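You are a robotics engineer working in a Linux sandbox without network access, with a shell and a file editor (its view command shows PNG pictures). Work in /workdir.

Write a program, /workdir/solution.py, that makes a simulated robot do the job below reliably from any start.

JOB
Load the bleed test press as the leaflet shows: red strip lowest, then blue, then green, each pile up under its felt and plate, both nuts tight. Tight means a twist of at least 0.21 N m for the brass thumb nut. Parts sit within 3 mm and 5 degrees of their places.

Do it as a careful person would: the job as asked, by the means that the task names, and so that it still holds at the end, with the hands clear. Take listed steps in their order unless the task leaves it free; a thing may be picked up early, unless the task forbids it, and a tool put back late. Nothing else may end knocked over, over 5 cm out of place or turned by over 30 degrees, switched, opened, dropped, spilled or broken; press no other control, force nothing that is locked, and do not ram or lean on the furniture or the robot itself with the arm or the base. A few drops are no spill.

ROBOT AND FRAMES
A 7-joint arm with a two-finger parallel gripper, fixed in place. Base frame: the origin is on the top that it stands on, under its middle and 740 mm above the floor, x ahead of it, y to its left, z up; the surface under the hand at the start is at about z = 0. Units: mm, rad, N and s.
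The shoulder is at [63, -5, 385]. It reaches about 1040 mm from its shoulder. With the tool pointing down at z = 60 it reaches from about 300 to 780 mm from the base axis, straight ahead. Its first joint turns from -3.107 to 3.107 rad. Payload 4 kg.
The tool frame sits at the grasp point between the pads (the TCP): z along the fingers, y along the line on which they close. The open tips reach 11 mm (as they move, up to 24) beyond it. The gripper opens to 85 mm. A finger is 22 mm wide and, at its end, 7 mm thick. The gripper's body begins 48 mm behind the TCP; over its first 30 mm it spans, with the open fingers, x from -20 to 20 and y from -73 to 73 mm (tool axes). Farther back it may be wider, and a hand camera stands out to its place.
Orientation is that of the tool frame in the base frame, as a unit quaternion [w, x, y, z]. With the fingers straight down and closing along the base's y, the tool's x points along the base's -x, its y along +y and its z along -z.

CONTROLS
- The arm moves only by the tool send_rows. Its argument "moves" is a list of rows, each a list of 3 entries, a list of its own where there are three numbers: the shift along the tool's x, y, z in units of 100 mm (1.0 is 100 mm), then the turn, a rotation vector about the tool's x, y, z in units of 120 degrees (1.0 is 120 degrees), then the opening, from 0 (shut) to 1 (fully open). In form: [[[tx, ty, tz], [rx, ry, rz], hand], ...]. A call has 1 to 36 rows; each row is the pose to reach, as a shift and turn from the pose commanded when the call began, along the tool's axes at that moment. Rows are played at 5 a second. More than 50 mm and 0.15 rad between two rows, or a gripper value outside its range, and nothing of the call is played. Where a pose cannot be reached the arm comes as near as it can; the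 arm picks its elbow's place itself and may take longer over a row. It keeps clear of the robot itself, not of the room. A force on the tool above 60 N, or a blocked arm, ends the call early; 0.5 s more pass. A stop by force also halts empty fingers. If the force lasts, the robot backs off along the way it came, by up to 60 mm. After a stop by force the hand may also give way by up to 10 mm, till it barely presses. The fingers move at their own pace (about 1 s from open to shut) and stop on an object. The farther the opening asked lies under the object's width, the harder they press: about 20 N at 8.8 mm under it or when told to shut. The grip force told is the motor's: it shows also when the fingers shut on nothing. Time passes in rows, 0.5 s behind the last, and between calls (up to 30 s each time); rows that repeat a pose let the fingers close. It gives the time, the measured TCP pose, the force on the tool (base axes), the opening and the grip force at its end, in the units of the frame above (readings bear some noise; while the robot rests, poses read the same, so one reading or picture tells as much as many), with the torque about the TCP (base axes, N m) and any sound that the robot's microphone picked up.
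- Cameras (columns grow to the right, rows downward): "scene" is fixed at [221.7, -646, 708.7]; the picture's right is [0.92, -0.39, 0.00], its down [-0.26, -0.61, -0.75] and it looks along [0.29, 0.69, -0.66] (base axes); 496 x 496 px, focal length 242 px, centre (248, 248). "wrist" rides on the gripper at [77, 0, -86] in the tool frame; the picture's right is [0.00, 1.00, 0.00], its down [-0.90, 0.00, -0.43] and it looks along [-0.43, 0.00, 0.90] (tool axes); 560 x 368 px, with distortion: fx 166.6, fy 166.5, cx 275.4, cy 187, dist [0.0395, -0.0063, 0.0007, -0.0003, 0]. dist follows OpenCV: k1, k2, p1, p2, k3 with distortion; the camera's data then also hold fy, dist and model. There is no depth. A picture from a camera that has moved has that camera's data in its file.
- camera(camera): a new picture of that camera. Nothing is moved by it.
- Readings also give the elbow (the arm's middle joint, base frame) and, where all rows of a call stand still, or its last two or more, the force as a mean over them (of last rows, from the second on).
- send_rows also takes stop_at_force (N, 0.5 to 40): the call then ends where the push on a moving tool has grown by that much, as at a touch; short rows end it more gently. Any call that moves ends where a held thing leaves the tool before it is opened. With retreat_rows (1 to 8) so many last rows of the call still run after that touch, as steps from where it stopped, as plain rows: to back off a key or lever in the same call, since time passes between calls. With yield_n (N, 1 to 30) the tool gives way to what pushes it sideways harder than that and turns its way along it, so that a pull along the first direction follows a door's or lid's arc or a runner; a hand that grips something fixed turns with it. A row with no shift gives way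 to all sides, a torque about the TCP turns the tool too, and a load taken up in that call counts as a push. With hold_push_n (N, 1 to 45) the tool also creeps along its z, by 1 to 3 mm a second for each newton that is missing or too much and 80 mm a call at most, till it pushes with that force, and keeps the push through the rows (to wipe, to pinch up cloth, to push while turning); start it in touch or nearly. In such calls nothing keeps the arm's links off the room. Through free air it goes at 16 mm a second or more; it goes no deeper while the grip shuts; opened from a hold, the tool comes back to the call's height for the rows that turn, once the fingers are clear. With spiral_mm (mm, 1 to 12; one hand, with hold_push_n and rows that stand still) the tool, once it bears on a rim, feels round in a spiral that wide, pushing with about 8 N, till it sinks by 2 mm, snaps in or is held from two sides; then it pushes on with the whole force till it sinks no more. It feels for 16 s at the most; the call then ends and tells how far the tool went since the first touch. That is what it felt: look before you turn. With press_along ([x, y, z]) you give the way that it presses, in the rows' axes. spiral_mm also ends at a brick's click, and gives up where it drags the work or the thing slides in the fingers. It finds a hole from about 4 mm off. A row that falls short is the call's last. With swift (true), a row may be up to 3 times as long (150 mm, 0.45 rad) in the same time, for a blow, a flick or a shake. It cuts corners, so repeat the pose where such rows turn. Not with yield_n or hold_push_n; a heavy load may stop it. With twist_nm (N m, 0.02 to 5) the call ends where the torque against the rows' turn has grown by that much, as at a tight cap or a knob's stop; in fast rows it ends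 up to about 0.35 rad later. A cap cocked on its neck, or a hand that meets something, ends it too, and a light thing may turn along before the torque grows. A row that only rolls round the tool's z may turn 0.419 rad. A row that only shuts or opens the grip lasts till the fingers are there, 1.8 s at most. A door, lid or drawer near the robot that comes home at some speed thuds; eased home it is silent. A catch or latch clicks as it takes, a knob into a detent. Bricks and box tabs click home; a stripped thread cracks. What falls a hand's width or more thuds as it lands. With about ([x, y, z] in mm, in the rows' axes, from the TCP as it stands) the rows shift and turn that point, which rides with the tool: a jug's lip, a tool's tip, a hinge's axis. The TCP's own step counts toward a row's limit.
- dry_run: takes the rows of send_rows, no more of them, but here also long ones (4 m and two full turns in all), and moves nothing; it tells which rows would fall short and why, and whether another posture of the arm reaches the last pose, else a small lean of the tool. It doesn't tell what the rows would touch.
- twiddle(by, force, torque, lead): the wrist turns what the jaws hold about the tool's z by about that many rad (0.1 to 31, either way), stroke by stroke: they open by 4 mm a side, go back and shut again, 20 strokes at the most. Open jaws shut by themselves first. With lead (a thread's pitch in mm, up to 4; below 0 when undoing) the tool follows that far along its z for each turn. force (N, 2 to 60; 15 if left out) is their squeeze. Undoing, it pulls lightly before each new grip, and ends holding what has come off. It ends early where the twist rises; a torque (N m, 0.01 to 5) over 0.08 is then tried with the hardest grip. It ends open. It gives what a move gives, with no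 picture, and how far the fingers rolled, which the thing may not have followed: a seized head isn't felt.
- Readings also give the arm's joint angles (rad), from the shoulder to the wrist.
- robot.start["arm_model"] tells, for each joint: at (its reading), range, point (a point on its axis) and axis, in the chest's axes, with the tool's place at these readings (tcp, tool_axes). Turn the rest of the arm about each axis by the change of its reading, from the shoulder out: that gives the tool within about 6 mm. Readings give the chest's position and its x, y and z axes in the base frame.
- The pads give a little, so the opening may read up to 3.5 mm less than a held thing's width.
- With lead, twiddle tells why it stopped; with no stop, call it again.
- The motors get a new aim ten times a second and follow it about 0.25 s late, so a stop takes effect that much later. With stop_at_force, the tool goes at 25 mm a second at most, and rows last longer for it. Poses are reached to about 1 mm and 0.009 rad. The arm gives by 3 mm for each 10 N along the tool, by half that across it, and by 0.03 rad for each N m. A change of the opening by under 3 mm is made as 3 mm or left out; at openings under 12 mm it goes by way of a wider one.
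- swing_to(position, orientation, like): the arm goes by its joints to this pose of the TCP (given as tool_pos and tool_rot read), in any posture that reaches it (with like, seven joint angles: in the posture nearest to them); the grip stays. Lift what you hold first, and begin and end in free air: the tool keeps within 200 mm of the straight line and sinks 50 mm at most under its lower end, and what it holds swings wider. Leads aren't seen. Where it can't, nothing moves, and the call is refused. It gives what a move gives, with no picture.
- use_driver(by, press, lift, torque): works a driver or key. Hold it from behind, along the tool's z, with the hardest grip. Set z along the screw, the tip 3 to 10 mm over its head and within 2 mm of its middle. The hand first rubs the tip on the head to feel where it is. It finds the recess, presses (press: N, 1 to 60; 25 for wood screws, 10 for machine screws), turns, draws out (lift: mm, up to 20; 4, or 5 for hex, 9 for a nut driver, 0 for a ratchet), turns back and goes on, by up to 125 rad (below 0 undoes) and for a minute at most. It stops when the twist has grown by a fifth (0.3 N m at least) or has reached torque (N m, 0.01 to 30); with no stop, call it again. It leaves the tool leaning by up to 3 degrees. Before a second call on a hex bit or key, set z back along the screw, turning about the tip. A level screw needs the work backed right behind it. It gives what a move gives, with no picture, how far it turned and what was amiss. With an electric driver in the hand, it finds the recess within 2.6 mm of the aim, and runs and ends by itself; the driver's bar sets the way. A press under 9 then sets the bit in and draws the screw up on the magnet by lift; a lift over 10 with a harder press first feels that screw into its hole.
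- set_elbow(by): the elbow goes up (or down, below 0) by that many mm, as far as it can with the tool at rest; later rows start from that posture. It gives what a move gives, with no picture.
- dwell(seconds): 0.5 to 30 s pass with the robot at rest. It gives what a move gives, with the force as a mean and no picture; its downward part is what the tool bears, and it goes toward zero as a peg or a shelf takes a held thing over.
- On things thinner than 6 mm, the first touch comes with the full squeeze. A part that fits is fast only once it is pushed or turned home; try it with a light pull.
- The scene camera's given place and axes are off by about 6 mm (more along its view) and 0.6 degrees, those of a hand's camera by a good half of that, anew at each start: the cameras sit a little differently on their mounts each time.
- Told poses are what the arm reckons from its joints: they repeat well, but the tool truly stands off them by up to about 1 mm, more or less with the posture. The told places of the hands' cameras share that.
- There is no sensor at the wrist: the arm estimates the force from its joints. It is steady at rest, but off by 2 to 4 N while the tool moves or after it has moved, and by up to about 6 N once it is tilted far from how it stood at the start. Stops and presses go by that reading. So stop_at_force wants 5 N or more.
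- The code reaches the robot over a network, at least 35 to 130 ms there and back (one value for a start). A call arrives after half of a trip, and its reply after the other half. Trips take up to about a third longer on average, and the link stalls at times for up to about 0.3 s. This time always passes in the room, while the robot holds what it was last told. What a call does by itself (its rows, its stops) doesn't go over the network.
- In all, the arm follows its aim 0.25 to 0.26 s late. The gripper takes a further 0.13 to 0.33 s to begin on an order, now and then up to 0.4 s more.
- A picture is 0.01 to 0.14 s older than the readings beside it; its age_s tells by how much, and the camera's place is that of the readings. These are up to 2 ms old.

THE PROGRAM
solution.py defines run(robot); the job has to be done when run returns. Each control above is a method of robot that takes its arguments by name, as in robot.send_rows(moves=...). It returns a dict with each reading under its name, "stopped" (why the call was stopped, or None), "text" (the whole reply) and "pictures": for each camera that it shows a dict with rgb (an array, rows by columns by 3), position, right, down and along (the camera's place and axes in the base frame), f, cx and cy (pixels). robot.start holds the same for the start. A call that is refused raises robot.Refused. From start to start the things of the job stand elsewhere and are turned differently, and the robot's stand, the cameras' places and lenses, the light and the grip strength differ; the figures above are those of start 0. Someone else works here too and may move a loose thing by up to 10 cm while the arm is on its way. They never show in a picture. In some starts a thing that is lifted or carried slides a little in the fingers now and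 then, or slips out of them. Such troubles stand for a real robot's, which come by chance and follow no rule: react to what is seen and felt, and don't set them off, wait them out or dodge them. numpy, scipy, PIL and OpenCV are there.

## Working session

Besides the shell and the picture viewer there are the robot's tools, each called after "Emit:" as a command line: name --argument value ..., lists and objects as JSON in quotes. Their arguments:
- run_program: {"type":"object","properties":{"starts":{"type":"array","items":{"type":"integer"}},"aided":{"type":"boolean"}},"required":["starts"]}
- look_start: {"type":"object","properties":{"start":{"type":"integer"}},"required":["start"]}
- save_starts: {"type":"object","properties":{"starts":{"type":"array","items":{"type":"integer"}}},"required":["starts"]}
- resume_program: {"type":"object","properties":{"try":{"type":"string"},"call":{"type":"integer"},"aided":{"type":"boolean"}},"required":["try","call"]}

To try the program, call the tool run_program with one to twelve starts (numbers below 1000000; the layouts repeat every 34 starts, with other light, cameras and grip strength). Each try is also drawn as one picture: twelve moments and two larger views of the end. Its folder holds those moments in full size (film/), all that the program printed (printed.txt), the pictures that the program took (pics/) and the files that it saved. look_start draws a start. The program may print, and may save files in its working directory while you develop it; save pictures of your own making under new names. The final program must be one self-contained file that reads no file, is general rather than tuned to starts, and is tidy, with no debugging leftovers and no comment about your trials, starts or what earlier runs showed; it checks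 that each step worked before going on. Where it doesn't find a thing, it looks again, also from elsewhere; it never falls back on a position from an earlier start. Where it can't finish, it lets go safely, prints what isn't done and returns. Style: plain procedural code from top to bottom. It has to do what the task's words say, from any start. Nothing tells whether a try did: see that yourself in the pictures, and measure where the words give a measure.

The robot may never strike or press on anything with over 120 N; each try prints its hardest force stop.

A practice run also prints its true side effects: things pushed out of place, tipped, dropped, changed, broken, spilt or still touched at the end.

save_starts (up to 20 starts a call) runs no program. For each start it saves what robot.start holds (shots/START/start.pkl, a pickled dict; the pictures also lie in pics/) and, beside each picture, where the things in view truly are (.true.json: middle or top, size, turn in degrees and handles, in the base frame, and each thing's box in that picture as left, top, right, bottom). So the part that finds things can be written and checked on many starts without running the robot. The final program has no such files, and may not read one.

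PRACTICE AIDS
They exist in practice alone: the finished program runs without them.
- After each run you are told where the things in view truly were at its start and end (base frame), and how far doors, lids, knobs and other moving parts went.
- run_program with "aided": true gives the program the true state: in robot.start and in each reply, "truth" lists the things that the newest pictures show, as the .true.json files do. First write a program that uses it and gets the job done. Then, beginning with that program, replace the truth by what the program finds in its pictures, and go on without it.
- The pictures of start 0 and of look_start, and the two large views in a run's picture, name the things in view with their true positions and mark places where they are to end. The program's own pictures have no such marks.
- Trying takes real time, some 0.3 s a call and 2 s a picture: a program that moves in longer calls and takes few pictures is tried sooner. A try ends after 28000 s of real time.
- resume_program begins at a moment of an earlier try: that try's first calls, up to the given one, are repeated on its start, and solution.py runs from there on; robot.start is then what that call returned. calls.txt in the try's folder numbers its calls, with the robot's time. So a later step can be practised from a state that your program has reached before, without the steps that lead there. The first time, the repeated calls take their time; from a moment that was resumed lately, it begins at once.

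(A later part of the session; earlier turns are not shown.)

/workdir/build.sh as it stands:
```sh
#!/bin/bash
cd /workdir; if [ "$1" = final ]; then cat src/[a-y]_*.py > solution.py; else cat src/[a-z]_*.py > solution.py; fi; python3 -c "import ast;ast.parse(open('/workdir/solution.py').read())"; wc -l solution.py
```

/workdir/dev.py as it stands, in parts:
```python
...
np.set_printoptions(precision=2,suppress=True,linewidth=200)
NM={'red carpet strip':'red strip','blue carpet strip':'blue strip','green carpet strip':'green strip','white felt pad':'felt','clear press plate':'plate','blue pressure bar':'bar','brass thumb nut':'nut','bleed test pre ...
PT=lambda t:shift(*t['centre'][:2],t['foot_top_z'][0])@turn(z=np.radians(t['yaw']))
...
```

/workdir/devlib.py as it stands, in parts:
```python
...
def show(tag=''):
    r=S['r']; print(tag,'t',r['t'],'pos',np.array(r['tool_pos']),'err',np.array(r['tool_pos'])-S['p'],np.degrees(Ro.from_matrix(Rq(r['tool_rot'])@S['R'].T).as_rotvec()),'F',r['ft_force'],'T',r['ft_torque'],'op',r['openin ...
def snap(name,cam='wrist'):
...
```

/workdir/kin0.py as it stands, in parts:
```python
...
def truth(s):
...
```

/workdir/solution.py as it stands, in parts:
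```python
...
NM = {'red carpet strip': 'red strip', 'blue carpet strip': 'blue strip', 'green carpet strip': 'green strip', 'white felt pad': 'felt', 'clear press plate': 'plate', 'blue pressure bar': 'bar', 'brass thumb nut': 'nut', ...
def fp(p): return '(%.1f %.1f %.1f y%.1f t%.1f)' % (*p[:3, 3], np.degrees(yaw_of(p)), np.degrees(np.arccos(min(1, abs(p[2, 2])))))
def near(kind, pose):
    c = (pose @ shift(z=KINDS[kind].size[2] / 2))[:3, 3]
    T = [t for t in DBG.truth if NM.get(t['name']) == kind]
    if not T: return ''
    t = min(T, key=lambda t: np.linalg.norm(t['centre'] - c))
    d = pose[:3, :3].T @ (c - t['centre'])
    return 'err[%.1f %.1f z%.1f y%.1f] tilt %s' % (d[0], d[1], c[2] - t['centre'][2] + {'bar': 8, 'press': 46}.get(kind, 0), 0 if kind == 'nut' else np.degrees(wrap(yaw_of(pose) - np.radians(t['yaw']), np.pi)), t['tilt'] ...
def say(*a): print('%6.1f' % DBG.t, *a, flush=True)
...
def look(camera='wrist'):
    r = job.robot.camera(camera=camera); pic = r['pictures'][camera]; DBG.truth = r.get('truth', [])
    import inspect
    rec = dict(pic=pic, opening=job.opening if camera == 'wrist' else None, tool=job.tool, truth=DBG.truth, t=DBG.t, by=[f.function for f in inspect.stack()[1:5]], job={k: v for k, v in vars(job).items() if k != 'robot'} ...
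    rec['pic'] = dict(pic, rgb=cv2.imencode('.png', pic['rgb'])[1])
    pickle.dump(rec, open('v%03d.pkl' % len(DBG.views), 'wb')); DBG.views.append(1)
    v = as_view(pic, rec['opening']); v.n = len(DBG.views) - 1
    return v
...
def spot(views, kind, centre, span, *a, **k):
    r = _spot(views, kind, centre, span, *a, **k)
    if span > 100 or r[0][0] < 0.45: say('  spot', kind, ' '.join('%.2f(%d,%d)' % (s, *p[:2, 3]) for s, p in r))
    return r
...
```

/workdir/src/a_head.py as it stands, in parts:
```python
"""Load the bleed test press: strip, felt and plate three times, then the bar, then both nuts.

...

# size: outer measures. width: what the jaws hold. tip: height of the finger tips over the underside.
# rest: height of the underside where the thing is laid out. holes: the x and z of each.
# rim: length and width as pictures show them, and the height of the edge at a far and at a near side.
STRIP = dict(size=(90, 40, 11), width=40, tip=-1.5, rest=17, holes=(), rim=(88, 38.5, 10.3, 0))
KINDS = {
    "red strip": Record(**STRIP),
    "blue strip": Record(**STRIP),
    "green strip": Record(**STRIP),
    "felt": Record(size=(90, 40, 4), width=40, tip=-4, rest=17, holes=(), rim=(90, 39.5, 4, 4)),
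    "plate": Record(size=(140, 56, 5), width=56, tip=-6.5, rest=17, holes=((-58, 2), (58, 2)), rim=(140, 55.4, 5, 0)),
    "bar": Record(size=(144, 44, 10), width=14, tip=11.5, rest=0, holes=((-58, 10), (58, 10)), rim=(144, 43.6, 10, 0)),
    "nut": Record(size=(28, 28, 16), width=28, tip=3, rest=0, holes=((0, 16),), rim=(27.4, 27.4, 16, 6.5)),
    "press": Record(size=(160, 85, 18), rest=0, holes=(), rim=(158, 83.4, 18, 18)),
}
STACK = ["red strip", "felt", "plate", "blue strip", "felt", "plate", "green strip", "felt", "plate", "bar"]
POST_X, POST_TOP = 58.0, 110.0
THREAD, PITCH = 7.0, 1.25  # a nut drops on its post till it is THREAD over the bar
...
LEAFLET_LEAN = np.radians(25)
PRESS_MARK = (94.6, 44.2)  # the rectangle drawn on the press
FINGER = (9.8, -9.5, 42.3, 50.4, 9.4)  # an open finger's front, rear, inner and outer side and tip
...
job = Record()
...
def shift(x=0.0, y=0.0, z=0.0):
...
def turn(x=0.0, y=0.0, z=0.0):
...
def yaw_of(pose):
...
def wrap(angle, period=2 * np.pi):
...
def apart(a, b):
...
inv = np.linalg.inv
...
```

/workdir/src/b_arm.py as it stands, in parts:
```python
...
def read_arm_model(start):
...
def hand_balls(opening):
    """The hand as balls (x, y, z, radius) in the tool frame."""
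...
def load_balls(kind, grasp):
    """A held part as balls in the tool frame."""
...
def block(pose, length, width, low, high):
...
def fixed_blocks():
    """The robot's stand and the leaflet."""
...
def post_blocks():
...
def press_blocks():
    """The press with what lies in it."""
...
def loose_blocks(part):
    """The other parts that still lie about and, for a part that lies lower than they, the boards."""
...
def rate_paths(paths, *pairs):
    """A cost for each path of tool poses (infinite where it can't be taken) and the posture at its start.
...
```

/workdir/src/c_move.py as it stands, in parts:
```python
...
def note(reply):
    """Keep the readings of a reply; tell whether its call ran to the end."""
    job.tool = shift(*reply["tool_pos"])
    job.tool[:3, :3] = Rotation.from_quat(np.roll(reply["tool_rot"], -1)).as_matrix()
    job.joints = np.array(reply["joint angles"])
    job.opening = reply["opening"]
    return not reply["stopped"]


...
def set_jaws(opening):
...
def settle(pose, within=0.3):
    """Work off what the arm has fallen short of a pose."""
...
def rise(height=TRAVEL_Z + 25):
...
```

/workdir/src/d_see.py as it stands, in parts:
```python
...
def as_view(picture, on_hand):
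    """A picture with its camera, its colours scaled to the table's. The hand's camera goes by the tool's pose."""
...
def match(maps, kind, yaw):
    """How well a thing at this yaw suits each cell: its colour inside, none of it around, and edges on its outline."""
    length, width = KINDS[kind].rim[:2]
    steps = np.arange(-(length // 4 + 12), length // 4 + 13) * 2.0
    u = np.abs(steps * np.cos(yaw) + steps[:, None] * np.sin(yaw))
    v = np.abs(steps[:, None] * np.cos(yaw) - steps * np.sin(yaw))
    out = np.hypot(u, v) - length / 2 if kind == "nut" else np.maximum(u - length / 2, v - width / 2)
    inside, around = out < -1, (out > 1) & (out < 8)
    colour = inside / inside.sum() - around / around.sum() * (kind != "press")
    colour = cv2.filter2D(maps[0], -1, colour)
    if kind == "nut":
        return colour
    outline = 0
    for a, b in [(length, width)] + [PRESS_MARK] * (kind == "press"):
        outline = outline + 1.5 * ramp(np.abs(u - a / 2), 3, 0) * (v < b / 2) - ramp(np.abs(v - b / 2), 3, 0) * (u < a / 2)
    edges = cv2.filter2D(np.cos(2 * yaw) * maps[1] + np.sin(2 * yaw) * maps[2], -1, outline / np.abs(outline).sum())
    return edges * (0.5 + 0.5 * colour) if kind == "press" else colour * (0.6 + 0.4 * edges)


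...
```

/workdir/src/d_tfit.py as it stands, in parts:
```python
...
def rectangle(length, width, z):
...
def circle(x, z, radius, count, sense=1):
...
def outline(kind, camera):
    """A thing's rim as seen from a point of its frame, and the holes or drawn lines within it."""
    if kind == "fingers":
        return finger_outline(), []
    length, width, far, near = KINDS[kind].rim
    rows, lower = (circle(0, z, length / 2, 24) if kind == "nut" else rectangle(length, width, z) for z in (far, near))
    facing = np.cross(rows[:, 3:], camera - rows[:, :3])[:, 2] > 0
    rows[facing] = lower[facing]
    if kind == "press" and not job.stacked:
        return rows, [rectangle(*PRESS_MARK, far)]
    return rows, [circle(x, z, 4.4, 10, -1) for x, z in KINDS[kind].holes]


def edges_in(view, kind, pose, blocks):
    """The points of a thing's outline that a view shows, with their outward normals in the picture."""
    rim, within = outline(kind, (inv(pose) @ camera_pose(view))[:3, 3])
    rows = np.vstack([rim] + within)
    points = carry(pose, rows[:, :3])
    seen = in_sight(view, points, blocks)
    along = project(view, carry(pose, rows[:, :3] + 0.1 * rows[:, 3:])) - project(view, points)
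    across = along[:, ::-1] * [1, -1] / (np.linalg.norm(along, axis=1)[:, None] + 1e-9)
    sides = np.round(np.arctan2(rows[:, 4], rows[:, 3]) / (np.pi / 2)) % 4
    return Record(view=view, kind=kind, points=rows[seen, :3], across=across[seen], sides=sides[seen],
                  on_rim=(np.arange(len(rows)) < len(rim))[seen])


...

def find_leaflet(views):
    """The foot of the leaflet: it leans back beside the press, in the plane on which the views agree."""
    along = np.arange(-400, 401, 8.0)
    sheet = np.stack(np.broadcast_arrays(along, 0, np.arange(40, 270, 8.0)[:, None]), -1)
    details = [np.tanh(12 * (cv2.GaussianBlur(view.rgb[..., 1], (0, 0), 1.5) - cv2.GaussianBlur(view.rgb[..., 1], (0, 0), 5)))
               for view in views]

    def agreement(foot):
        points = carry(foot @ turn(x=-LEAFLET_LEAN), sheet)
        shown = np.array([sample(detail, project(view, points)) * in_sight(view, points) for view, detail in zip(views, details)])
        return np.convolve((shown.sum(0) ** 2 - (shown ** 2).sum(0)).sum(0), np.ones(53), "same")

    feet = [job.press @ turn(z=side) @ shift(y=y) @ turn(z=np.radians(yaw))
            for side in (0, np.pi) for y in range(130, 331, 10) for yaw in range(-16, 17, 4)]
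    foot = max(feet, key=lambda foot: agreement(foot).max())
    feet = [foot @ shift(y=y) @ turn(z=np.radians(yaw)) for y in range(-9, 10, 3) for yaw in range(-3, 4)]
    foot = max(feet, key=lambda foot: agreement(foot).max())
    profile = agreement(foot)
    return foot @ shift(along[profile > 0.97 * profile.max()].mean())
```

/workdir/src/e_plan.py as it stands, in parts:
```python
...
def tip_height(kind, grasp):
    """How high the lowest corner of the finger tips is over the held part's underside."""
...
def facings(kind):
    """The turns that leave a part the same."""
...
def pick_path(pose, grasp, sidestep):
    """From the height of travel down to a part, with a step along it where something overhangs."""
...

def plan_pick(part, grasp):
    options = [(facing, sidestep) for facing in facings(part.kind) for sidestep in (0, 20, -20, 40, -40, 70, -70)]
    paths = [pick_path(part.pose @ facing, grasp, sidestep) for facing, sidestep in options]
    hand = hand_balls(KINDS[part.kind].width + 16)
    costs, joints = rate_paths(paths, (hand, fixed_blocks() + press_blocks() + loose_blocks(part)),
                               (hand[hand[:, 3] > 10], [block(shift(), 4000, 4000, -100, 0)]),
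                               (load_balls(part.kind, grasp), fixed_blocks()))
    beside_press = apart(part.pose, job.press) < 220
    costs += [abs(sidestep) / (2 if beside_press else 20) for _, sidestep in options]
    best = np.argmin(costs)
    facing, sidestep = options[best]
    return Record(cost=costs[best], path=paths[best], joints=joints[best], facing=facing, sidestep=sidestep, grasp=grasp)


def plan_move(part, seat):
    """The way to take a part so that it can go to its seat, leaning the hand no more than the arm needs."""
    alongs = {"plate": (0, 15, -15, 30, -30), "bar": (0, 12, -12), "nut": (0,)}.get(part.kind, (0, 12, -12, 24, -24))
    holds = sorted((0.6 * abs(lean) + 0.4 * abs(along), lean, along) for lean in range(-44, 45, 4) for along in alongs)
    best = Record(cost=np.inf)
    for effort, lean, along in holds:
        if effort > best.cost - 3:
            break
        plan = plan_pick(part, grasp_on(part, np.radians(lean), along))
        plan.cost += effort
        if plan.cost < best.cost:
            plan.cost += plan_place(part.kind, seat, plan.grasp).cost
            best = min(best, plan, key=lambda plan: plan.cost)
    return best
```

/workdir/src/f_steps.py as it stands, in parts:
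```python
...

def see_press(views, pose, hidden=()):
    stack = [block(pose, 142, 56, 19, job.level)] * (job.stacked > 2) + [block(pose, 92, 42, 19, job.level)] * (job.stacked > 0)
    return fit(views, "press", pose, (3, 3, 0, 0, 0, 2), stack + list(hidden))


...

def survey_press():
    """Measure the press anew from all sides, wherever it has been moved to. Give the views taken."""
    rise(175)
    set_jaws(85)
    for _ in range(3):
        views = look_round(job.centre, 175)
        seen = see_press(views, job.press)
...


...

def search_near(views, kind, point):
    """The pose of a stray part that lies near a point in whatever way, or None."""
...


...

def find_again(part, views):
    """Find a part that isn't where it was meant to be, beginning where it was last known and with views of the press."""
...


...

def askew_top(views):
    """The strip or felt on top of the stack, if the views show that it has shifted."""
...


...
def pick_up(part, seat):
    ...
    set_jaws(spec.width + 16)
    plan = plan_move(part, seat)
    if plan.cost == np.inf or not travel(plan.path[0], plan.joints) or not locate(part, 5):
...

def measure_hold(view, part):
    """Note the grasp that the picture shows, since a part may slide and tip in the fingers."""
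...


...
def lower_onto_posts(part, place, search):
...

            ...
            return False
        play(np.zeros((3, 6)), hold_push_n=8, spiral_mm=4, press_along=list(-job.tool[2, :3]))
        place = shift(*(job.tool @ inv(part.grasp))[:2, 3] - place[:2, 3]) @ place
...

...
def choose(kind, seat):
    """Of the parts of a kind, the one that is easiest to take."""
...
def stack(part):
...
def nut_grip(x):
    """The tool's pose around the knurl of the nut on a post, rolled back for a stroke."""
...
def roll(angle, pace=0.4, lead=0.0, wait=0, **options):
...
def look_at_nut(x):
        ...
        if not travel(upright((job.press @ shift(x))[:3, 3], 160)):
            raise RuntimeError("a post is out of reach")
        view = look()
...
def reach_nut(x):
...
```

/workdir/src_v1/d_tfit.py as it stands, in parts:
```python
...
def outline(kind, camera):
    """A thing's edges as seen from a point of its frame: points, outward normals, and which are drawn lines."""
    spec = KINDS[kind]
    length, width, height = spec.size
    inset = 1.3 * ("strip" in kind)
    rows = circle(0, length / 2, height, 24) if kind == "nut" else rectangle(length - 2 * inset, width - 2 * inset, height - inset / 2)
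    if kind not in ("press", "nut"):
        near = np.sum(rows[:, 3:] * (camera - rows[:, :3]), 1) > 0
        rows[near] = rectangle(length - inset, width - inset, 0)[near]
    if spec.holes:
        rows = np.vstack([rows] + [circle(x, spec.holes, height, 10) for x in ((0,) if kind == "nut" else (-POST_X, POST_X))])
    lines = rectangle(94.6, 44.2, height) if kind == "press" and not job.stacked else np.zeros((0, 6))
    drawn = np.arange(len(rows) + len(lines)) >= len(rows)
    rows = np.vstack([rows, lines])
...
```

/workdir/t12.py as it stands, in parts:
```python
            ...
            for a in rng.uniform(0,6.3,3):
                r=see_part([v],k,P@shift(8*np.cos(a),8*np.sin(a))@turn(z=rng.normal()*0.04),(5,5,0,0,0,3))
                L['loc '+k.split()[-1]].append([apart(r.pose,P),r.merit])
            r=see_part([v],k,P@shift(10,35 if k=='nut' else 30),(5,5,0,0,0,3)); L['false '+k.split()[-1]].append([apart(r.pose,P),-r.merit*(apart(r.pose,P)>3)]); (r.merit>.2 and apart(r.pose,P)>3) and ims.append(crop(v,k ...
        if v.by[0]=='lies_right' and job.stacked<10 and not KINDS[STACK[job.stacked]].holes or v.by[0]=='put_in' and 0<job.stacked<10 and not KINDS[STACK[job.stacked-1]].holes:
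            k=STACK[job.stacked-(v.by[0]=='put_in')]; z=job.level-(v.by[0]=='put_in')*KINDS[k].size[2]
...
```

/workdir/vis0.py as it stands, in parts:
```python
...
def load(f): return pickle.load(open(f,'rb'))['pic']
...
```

```bash
cd /workdir && python3 - <<'E'
s=open('src/d_tfit.py').read()
a=s.index("    length, width, far, near = KINDS[kind].rim"); b=s.index("def edges_in")
s=s[:a]+'''    spec = KINDS[kind]
    if kind == "press":
        return rectangle(*spec.rim), [rectangle(*PRESS_MARK)] * (not job.stacked)
    rows, lower = (circle(0, z, length / 2, 24) if kind == "nut" else rectangle(length, width, z)
                   for length, width, z in (spec.rim, (*spec.size[:2], spec.foot)))
    facing = np.cross(rows[:, 3:], camera - rows[:, :3])[:, 2] > 0
    rows[facing] = lower[facing]
    return rows, [circle(x, z, 4.4, 10, -1) for x, z in spec.holes]


'''+s[b:]
open('src/d_tfit.py','w').write(s)
s=open('src/a_head.py').read()
a=s.index('# size: outer'); b=s.index('STACK = ')
s=s[:a]+'''# size: outer measures. width: what the jaws hold. tip: height of the finger tips over the underside.
# rest: height of the underside where the thing is laid out. holes: the x and z of each. rim: length, width
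# and height of the top's edge as pictures show it. foot: height of the edge that they show at a near side.
STRIP = dict(size=(90, 40, 11), width=40, tip=-1.5, rest=17, holes=(), rim=(88, 38.5, 10.3), foot=0.5)
KINDS = {
    "red strip": Record(**STRIP),
    "blue strip": Record(**STRIP),
    "green strip": Record(**STRIP),
    "felt": Record(size=(90, 40, 4), width=40, tip=-4, rest=17, holes=(), rim=(90, 39.5, 4), foot=4),
    "plate": Record(size=(140, 56, 5), width=56, tip=-6.5, rest=17, holes=((-58, 2), (58, 2)), rim=(140, 55.4, 5), foot=0),
    "bar": Record(size=(144, 44, 10), width=14, tip=11.5, rest=0, holes=((-58, 10), (58, 10)), rim=(144, 43.6, 10), foot=0),
    "nut": Record(size=(28, 28, 16), width=28, tip=3, rest=0, holes=((0, 16),), rim=(27.4, 27.4, 16), foot=7.5),
    "press": Record(size=(160, 85, 18), rest=0, rim=(158, 83.4, 18)),
}
'''+s[b:]
s=s.replace("PRESS_MARK = (94.6, 44.2)","PRESS_MARK = (94.6, 44.2, 18)")
open('src/a_head.py','w').write(s)
s=open('src/d_see.py').read()
s=s.replace('for a, b in [(length, width)] + [PRESS_MARK] * (kind == "press"):','for a, b, _ in [KINDS[kind].rim] + [PRESS_MARK] * (kind == "press"):')
open('src/d_see.py','w').write(s)
E
python3 t12.py | tail -1; python3 t8.py | tail -15 | grep -A2 'strip\|nut'
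cat > src/z_debug.py <<'E'
# ======================= DEBUG (development builds only)
import pickle, time, inspect, traceback
np.set_printoptions(precision=1, suppress=True, linewidth=200)
DBG = Record(views=[], t=0, truth=[], reply=None, events=[], log=open('log.txt', 'w'), rng=None)
NM = {'red carpet strip': 'red strip', 'blue carpet strip': 'blue strip', 'green carpet strip': 'green strip', 'white felt pad': 'felt', 'clear press plate': 'plate', 'blue pressure bar': 'bar', 'brass thumb nut': 'nut', 'bleed test press': 'press'}
def fp(p): return '(%.1f %.1f %.1f y%.1f t%.1f)' % (*p[:3, 3], np.degrees(yaw_of(p)), np.degrees(np.arccos(min(1, abs(p[2, 2])))))
def near(kind, pose):
    if kind not in KINDS: return ''
    c = (pose @ shift(z=KINDS[kind].size[2] / 2))[:3, 3]
    T = [t for t in DBG.truth if NM.get(t['name']) == kind]
    if not T: return ''
    t = min(T, key=lambda t: np.linalg.norm(t['centre'] - c))
    d = pose[:3, :3].T @ (c - t['centre'])
    return 'err[%.1f %.1f z%.1f y%.1f] tilt %s' % (d[0], d[1], c[2] - t['centre'][2] + {'bar': 8, 'press': 46}.get(kind, 0), 0 if kind == 'nut' else np.degrees(wrap(yaw_of(pose) - np.radians(t['yaw']), np.pi)), t['tilt'])
def say(*a): print('%6.1f' % DBG.t, *a, flush=True, file=DBG.log)
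def by(n=2): return inspect.stack()[n].function
_note = note
def note(reply):
    DBG.t = reply['t']; DBG.reply = reply; r = _note(reply)
    if reply['stopped'] or 'out of reach' in reply['text']: say('  STOP', str(reply['stopped'])[:60], fp(job.tool), 'F', reply['ft_force'], 'T', reply['ft_torque'][2], 'op', reply['opening'], 'REACH' * ('out of reach' in reply['text']), [f.function for f in inspect.stack()[3:5]])
    for k in reply:
        if 'sound' in k or 'heard' in k: say('  SOUND', reply[k])
    return r
def look(camera='wrist'):
    r = job.robot.camera(camera=camera); note(r); pic = r['pictures'][camera]; DBG.truth = r.get('truth', [])
    rec = dict(pic=pic, opening=job.opening if camera == 'wrist' else None, tool=job.tool, truth=DBG.truth, t=DBG.t, by=[f.function for f in inspect.stack()[1:7]], job={k: v for k, v in vars(job).items() if k != 'robot'})
    rec['pic'] = dict(pic, rgb=cv2.imencode('.png', pic['rgb'])[1])
    pickle.dump(rec, open('v%03d.pkl' % len(DBG.views), 'wb')); DBG.views.append(1)
    v = as_view(pic, camera == 'wrist'); v.n = len(DBG.views) - 1
    return v
_fit = fit
def fit(views, kind, pose, *a, **k):
    r = _fit(views, kind, pose, *a, **k)
    who = [f.function for f in inspect.stack()[1:4] if f.function not in ('see_part', 'see_press', '<listcomp>')][0]
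    if who != 'search_near' or r.merit > 0.25: say('  fit', who, kind, 'v', getattr(views[-1], 'n', '?'), fp(r.pose), 's%.2f m%.2f' % (r.share, r.merit), near(kind, r.pose))
    return r
def wrapf(name, report):
    f = globals()[name]
    def g(*a, **k):
        r = f(*a, **k); report(r, *a, **k); return r
    globals()[name] = g
wrapf('spot', lambda r, views, kind, centre, span, *a: span > 200 and say('  spot', kind, ' '.join('%.2f(%d,%d)' % (s, *p[:2, 3]) for s, p in r)))
wrapf('plan_move', lambda r, part, seat: say('PLAN', part.kind, 'NONE' if r.cost == np.inf else 'cost %.0f lean %.0f along %.0f side %d' % (r.cost, np.degrees(np.arcsin(-r.grasp[0, 2])), (r.grasp @ shift(z=22))[0, 3], r.sidestep), fp(part.pose)))
wrapf('travel', lambda r, pose, joints=None, *a: (not r or joints is not None and np.abs(joints - job.joints).max() > 0.15) and say('  TRAVEL', r, fp(pose), 'want', joints, 'got', job.joints))
wrapf('measure_hold', lambda r, view, part: say('  hold', fp(job.tool @ inv(part.grasp)), near(part.kind, job.tool @ inv(part.grasp)), 'tip %.1f op %.1f' % (tip_height(part.kind, part.grasp), job.opening)))
wrapf('find_leaflet', lambda r, views: say('  leaflet', fp(r @ shift(y=96)), [(t['centre'], t['yaw']) for t in DBG.truth if t['name'] == 'leaflet'], 'eye', job.eye[:3, 3]))
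wrapf('stroke', lambda r, x, angle, pace, **k: pace < 0.3 and say('NUT', x, pace, r, 'q3 %.1f' % job.joints[2], '%.1f' % job.nutted[x]))
wrapf('pick_up', lambda r, part, seat: say('PICK', part.kind, r, 'op', job.opening, 'grip', DBG.reply['grip_force'], 'tip %.1f' % tip_height(part.kind, part.grasp) if r else ''))
wrapf('put_in', lambda r, part, seat: say('PUT', part.kind, r))
wrapf('lies_right', lambda r, part, seat: r or say('ASKEW', part.kind))
wrapf('find_again', lambda r, part, views: (say('FOUND', part.kind, fp(part.pose), near(part.kind, part.pose)), DBG.events.append('%s@%d' % (part.kind, DBG.t))))
wrapf('survey_press', lambda r: say('SURVEY', fp(job.press), near('press', job.press)))
wrapf('askew_top', lambda r, views: r is not None and say('TOP ASKEW', fp(r.pose)))
wrapf('play', lambda r, sixes, **k: 'spiral_mm' in k and say('SPIRAL', DBG.reply['text'][:400]))
def nut_truth(x):
    look(); p = (job.press @ shift(x))[:2, 3]
    return [(t['centre'][2], t['yaw']) for t in DBG.truth if 'nut' in t['name'] and np.linalg.norm(t['centre'][:2] - p) < 9], [t['yaw'] for t in DBG.truth if t['name'] == 'bleed test press']
def torque_test():
    x = POST_X; reach_nut(x); say('TT start', nut_truth(x))
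    for k in range(3):
        set_jaws(0); r0 = job.robot.dwell(seconds=1); before = job.tool
        roll(0.3, 0.03); r1 = job.robot.dwell(seconds=1); note(r1)
        say('TT', r0['ft_torque'][2], r1['ft_torque'][2], 'grip', r1['grip_force'], nut_truth(x))
        job.jaws = 35; roll(-0.3, wait=2); settle(nut_grip(x), 0.9)
    for tq in (0.3, 0.5):
        r = job.robot.twiddle(by=1.0, force=60, torque=tq, lead=PITCH); note(r); job.jaws = job.opening
        say('TT twiddle', r['text'][:330].replace('\n', ' '), nut_truth(x))
    rise(220)
_run = run
def run(robot):
    DBG.rng = np.random.default_rng(int(abs(robot.start['tool_pos'][0] * 10 + robot.start['pictures']['wrist']['rgb'].sum())))
    try:
        _run(robot)
        if TORQUE_TEST and len(job.nutted) == 2: torque_test()
    except Exception: print(traceback.format_exc()[-700:])
    print('t=%d' % DBG.t, *DBG.events)
TORQUE_TEST = True
E
./build.sh; cat > t14.py <<'E'
from dev import *
# plans for every layout, from the true places
import collections
for s in map(int,sys.argv[1:]):
    st=pickle.load(open(f'shots/{s}/start.pkl','rb')); job.arm=read_arm_model(st); T=truth(s)
    G=lambda n:[t for t in T if t['name']==n]
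    job.press=PT(G('bleed test press')[0]); job.centre=job.press[:3,3]; job.nutted={}; job.stacked=0; job.level=18
    l=G('leaflet')[0]; job.leaflet=shift(*l['centre'][:2])@turn(z=np.radians(l['yaw']))@shift(y=-96)
    job.parts=[Record(kind=NM[t['name']],pose=shift(*t['centre'][:2],KINDS[NM[t['name']]].rest)@turn(z=np.radians(t['yaw']))) for t in T if t['name'] in NM and NM[t['name']]!='press']
    job.boards=[]; out=[]; t0=time.time()
    for k in STACK+['nut','nut']:
        seat=shift(z=job.level) if k!='nut' else shift(58 if not job.nutted else -58,0,job.level+7)
        if not [p for p in job.parts if p.kind==k]: out.append('-'); job.stacked+=k!='nut'; continue
        p=choose(k,seat); r=plan_move(p,seat); out.append('NONE' if r.cost==np.inf else '%d/%d/%d'%(r.cost,np.degrees(np.arcsin(-r.grasp[0,2])).round(),r.sidestep))
        if k=='nut': job.nutted[58]=95
        else: job.stacked+=1; job.level+=KINDS[k].size[2]
    print(s,' '.join(out),'%.0fs'%(time.time()-t0))
E
grep -n "def truth" -A12 kin0.py | head -20; (python3 t14.py $(seq 0 2 33) > /tmp/p0.txt & python3 t14.py $(seq 1 2 33) > /tmp/p1.txt; wait); sort -n /tmp/p0.txt /tmp/p1.txt
```

```text
{'lies_rightstrip': (array([0.11, 0.29]), array([0.43, 0.54])), 'put_instrip': (array([-0.16,  0.11]), array([0.49, 0.6 ])), 'lies_rightfelt': (array([-0.17, -0.14]), array([0.51, 0.91])), 'put_infelt': (array([0.17, 0.19]), array([0.42, 0.42]))}
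strip 
 [-0.52 -0.05 -0.17 -0.39  0.04 -0.43 -0.21  0.07 -0.02  0.95  0.93] 
 [1.01 0.29 0.32 0.49 0.44 0.58 0.4  0.4  0.72 0.05 0.09]
--
nut 
 [ 1.14  0.2  -0.64  1.03  0.19  1.01  0.17  0.16 -0.07  1.    0.98] 
 [0.66 0.27 0.38 0.73 0.37 1.07 0.32 0.37 0.62 0.   0.04]
1276 solution.py
4:def truth(s):
5-    T=json.load(open(f'/workdir/shots/{s}/pics/000_scene.true.json'))['things']+json.load(open(f'/workdir/shots/{s}/pics/000_wrist.true.json'))['things']
6-    return list({(t['name'],tuple(t['centre'])):t for t in T}.values())
7-if __name__=='__main__':
8-  for s in range(34):
9-    out=[]
10-    for t in truth(s):
11-        n=t['name']
12-        if n in('leaflet','plate board','specimen board') or 'fade' in n or 'holder' in n: continue
13-        c=np.array(t['centre']); a=np.radians(t['yaw']); u=np.array([np.cos(a),np.sin(a),0])
14-        if 'nut' in n: u=(c-[60,0,0])*[1,1,0]; u/=np.linalg.norm(u)
15-        best=None
16-        for tl in sorted(np.arange(-60,61,1),key=abs):
0 9/0/0 0/0/0 1/0/0 0/0/0 0/0/0 3/0/20 0/0/0 6/-4/-20 7/8/0 1/0/0 0/0/0 0/0/0 4s
1 9/0/0 0/0/0 1/0/0 0/0/0 0/0/0 2/0/0 0/0/0 7/-4/-20 29/12/40 1/0/0 0/0/0 5/4/0 15s
3 8/0/0 0/0/0 9/8/20 0/0/0 0/0/0 14/20/20 0/0/0 2/-4/0 16/24/20 0/0/0 1/0/0 4/0/0 14s
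5 9/0/0 0/0/0 4/0/0 0/0/0 0/0/0 10/12/0 0/0/0 3/-4/0 12/16/0 0/0/0 0/0/0 0/0/0 6sTraceback (most recent call last):
  File "/workdir/t14.py", line 7, in <module>
    job.press=PT(G('bleed test press')[0]); job.centre=job.press[:3,3]; job.nutted={}; job.stacked=0; job.level=18
                 ~~~~~~~~~~~~~~~~~~~~~^^^
IndexError: list index out of range
Traceback (most recent call last):
  File "/workdir/t14.py", line 8, in <module>
    l=G('leaflet')[0]; job.leaflet=shift(*l['centre'][:2])@turn(z=np.radians(l['yaw']))@shift(y=-96)
      ~~~~~~~~~~~~^^^
IndexError: list index out of range
```

```bash
cd /workdir && python3 - <<'E'
s=open('src/e_plan.py').read()
a=s.index("def plan_pick"); b=s.index("def plan_move")
s=s[:a]+'''def plan_pick(part, grasp):
    at_press = apart(part.pose, job.press) < 135
    options = [(facing, sidestep) for facing in facings(part.kind) for sidestep in (0, 20, -20, 40, -40, 70, -70)
               if not (at_press and sidestep)]
    paths = [pick_path(part.pose @ facing, grasp, sidestep) for facing, sidestep in options]
    hand = hand_balls(KINDS[part.kind].width + 16)
    costs, joints = rate_paths(paths, (hand, fixed_blocks() + press_blocks() + loose_blocks(part)),
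                               (hand[hand[:, 3] > 10], [block(shift(), 4000, 4000, -100, 0)]),
                               (load_balls(part.kind, grasp), fixed_blocks() + post_blocks() * (not at_press)))
    costs += [abs(sidestep) / 20 for _, sidestep in options]
    best = np.argmin(costs)
    facing, sidestep = options[best]
    return Record(cost=costs[best], path=paths[best], joints=joints[best], facing=facing, sidestep=sidestep, grasp=grasp)


'''+s[b:]
open('src/e_plan.py','w').write(s)
s=open('t14.py').read()
s=s.replace("    job.press=PT","    if not G('bleed test press') or not G('leaflet'): continue\n    job.press=PT")
open('t14.py','w').write(s)
E
./build.sh; (python3 t14.py $(seq 0 2 33) > /tmp/p0.txt & python3 t14.py $(seq 1 2 33) > /tmp/p1.txt; wait); sort -n /tmp/p0.txt /tmp/p1.txt
```

```text
1277 solution.py
0 9/0/0 0/0/0 1/0/0 0/0/0 0/0/0 3/0/20 0/0/0 6/-4/-20 7/8/0 1/0/0 0/0/0 0/0/0 4s
1 9/0/0 0/0/0 1/0/0 0/0/0 0/0/0 2/0/0 0/0/0 7/-4/-20 11/12/40 1/0/0 0/0/0 5/4/0 5s
3 8/0/0 0/0/0 9/8/20 0/0/0 0/0/0 14/20/20 0/0/0 2/-4/0 16/24/20 0/0/0 1/0/0 4/0/0 15s
5 9/0/0 0/0/0 4/0/0 0/0/0 0/0/0 10/12/0 0/0/0 3/-4/0 12/16/0 0/0/0 0/0/0 0/0/0 7s
6 8/0/0 2/0/-20 4/0/0 0/0/0 2/-4/0 12/16/20 0/0/0 3/0/-20 15/20/0 0/0/0 0/0/0 0/0/0 10s
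9 8/0/0 3/-4/0 2/0/0 0/0/0 5/-8/0 12/12/0 0/0/0 5/-4/-20 16/20/0 0/0/0 0/0/0 0/0/0 9s
11 9/0/0 0/0/0 1/0/0 0/0/0 0/0/0 5/4/20 0/0/0 2/-4/0 11/12/0 7/0/0 0/0/0 0/0/0 4s
14 9/0/0 0/0/0 1/0/0 0/0/0 0/0/0 9/8/40 0/0/0 4/-4/-20 14/20/20 0/0/0 0/0/0 0/0/0 8s
16 9/0/0 3/-4/0 1/0/0 0/0/0 6/-8/-20 10/12/20 0/0/0 10/-16/0 15/20/20 0/0/0 0/0/0 0/0/0 12s
17 9/0/0 2/-4/0 5/4/0 0/0/0 6/-8/0 7/0/0 0/0/0 10/-16/0 8/8/0 0/0/0 0/0/0 1/0/0 7s
19 9/0/0 2/-4/0 1/0/0 0/0/0 3/-4/-20 4/0/0 0/0/0 5/-8/0 10/12/0 0/0/0 0/0/0 0/0/0 5s
21 8/0/0 0/0/0 1/0/0 0/0/0 0/0/0 17/-8/-20 0/0/0 0/0/0 16/24/20 1/0/0 0/0/0 2/0/0 13s
22 9/0/0 8/-8/-20 1/0/0 0/0/0 7/-12/0 1/0/0 0/0/0 8/-8/-20 9/12/20 1/0/0 0/0/0 0/0/0 6s
23 9/0/0 0/0/0 6/4/20 0/0/0 0/0/0 11/16/0 0/0/0 2/-4/0 13/20/0 1/0/0 0/0/0 0/0/0 9s
27 9/0/0 0/0/0 1/0/0 0/0/0 2/0/-20 2/0/40 0/0/0 8/-12/0 8/8/20 0/0/0 0/0/0 0/0/0 5s
28 9/0/0 1/0/0 0/0/0 0/0/0 11/12/0 0/0/0 3/0/0 16/24/0 4/0/0 0/0/0 2/0/0 9/12/0 14s
31 9/0/0 0/0/0 3/0/20 0/0/0 5/-8/0 12/16/20 0/0/0 12/-16/0 15/24/20 1/0/0 0/0/0 0/0/0 14s
32 9/0/0 5/-8/0 1/0/0 0/0/0 6/-4/-20 5/4/0 0/0/0 7/-4/-20 14/20/20 2/0/0 0/0/0 0/0/0 7s
33 9/0/0 0/0/0 1/0/0 0/0/0 3/0/-20 1/0/0 0/0/0 8/-12/0 7/8/0 0/0/0 0/0/0 1/0/0 5s
```

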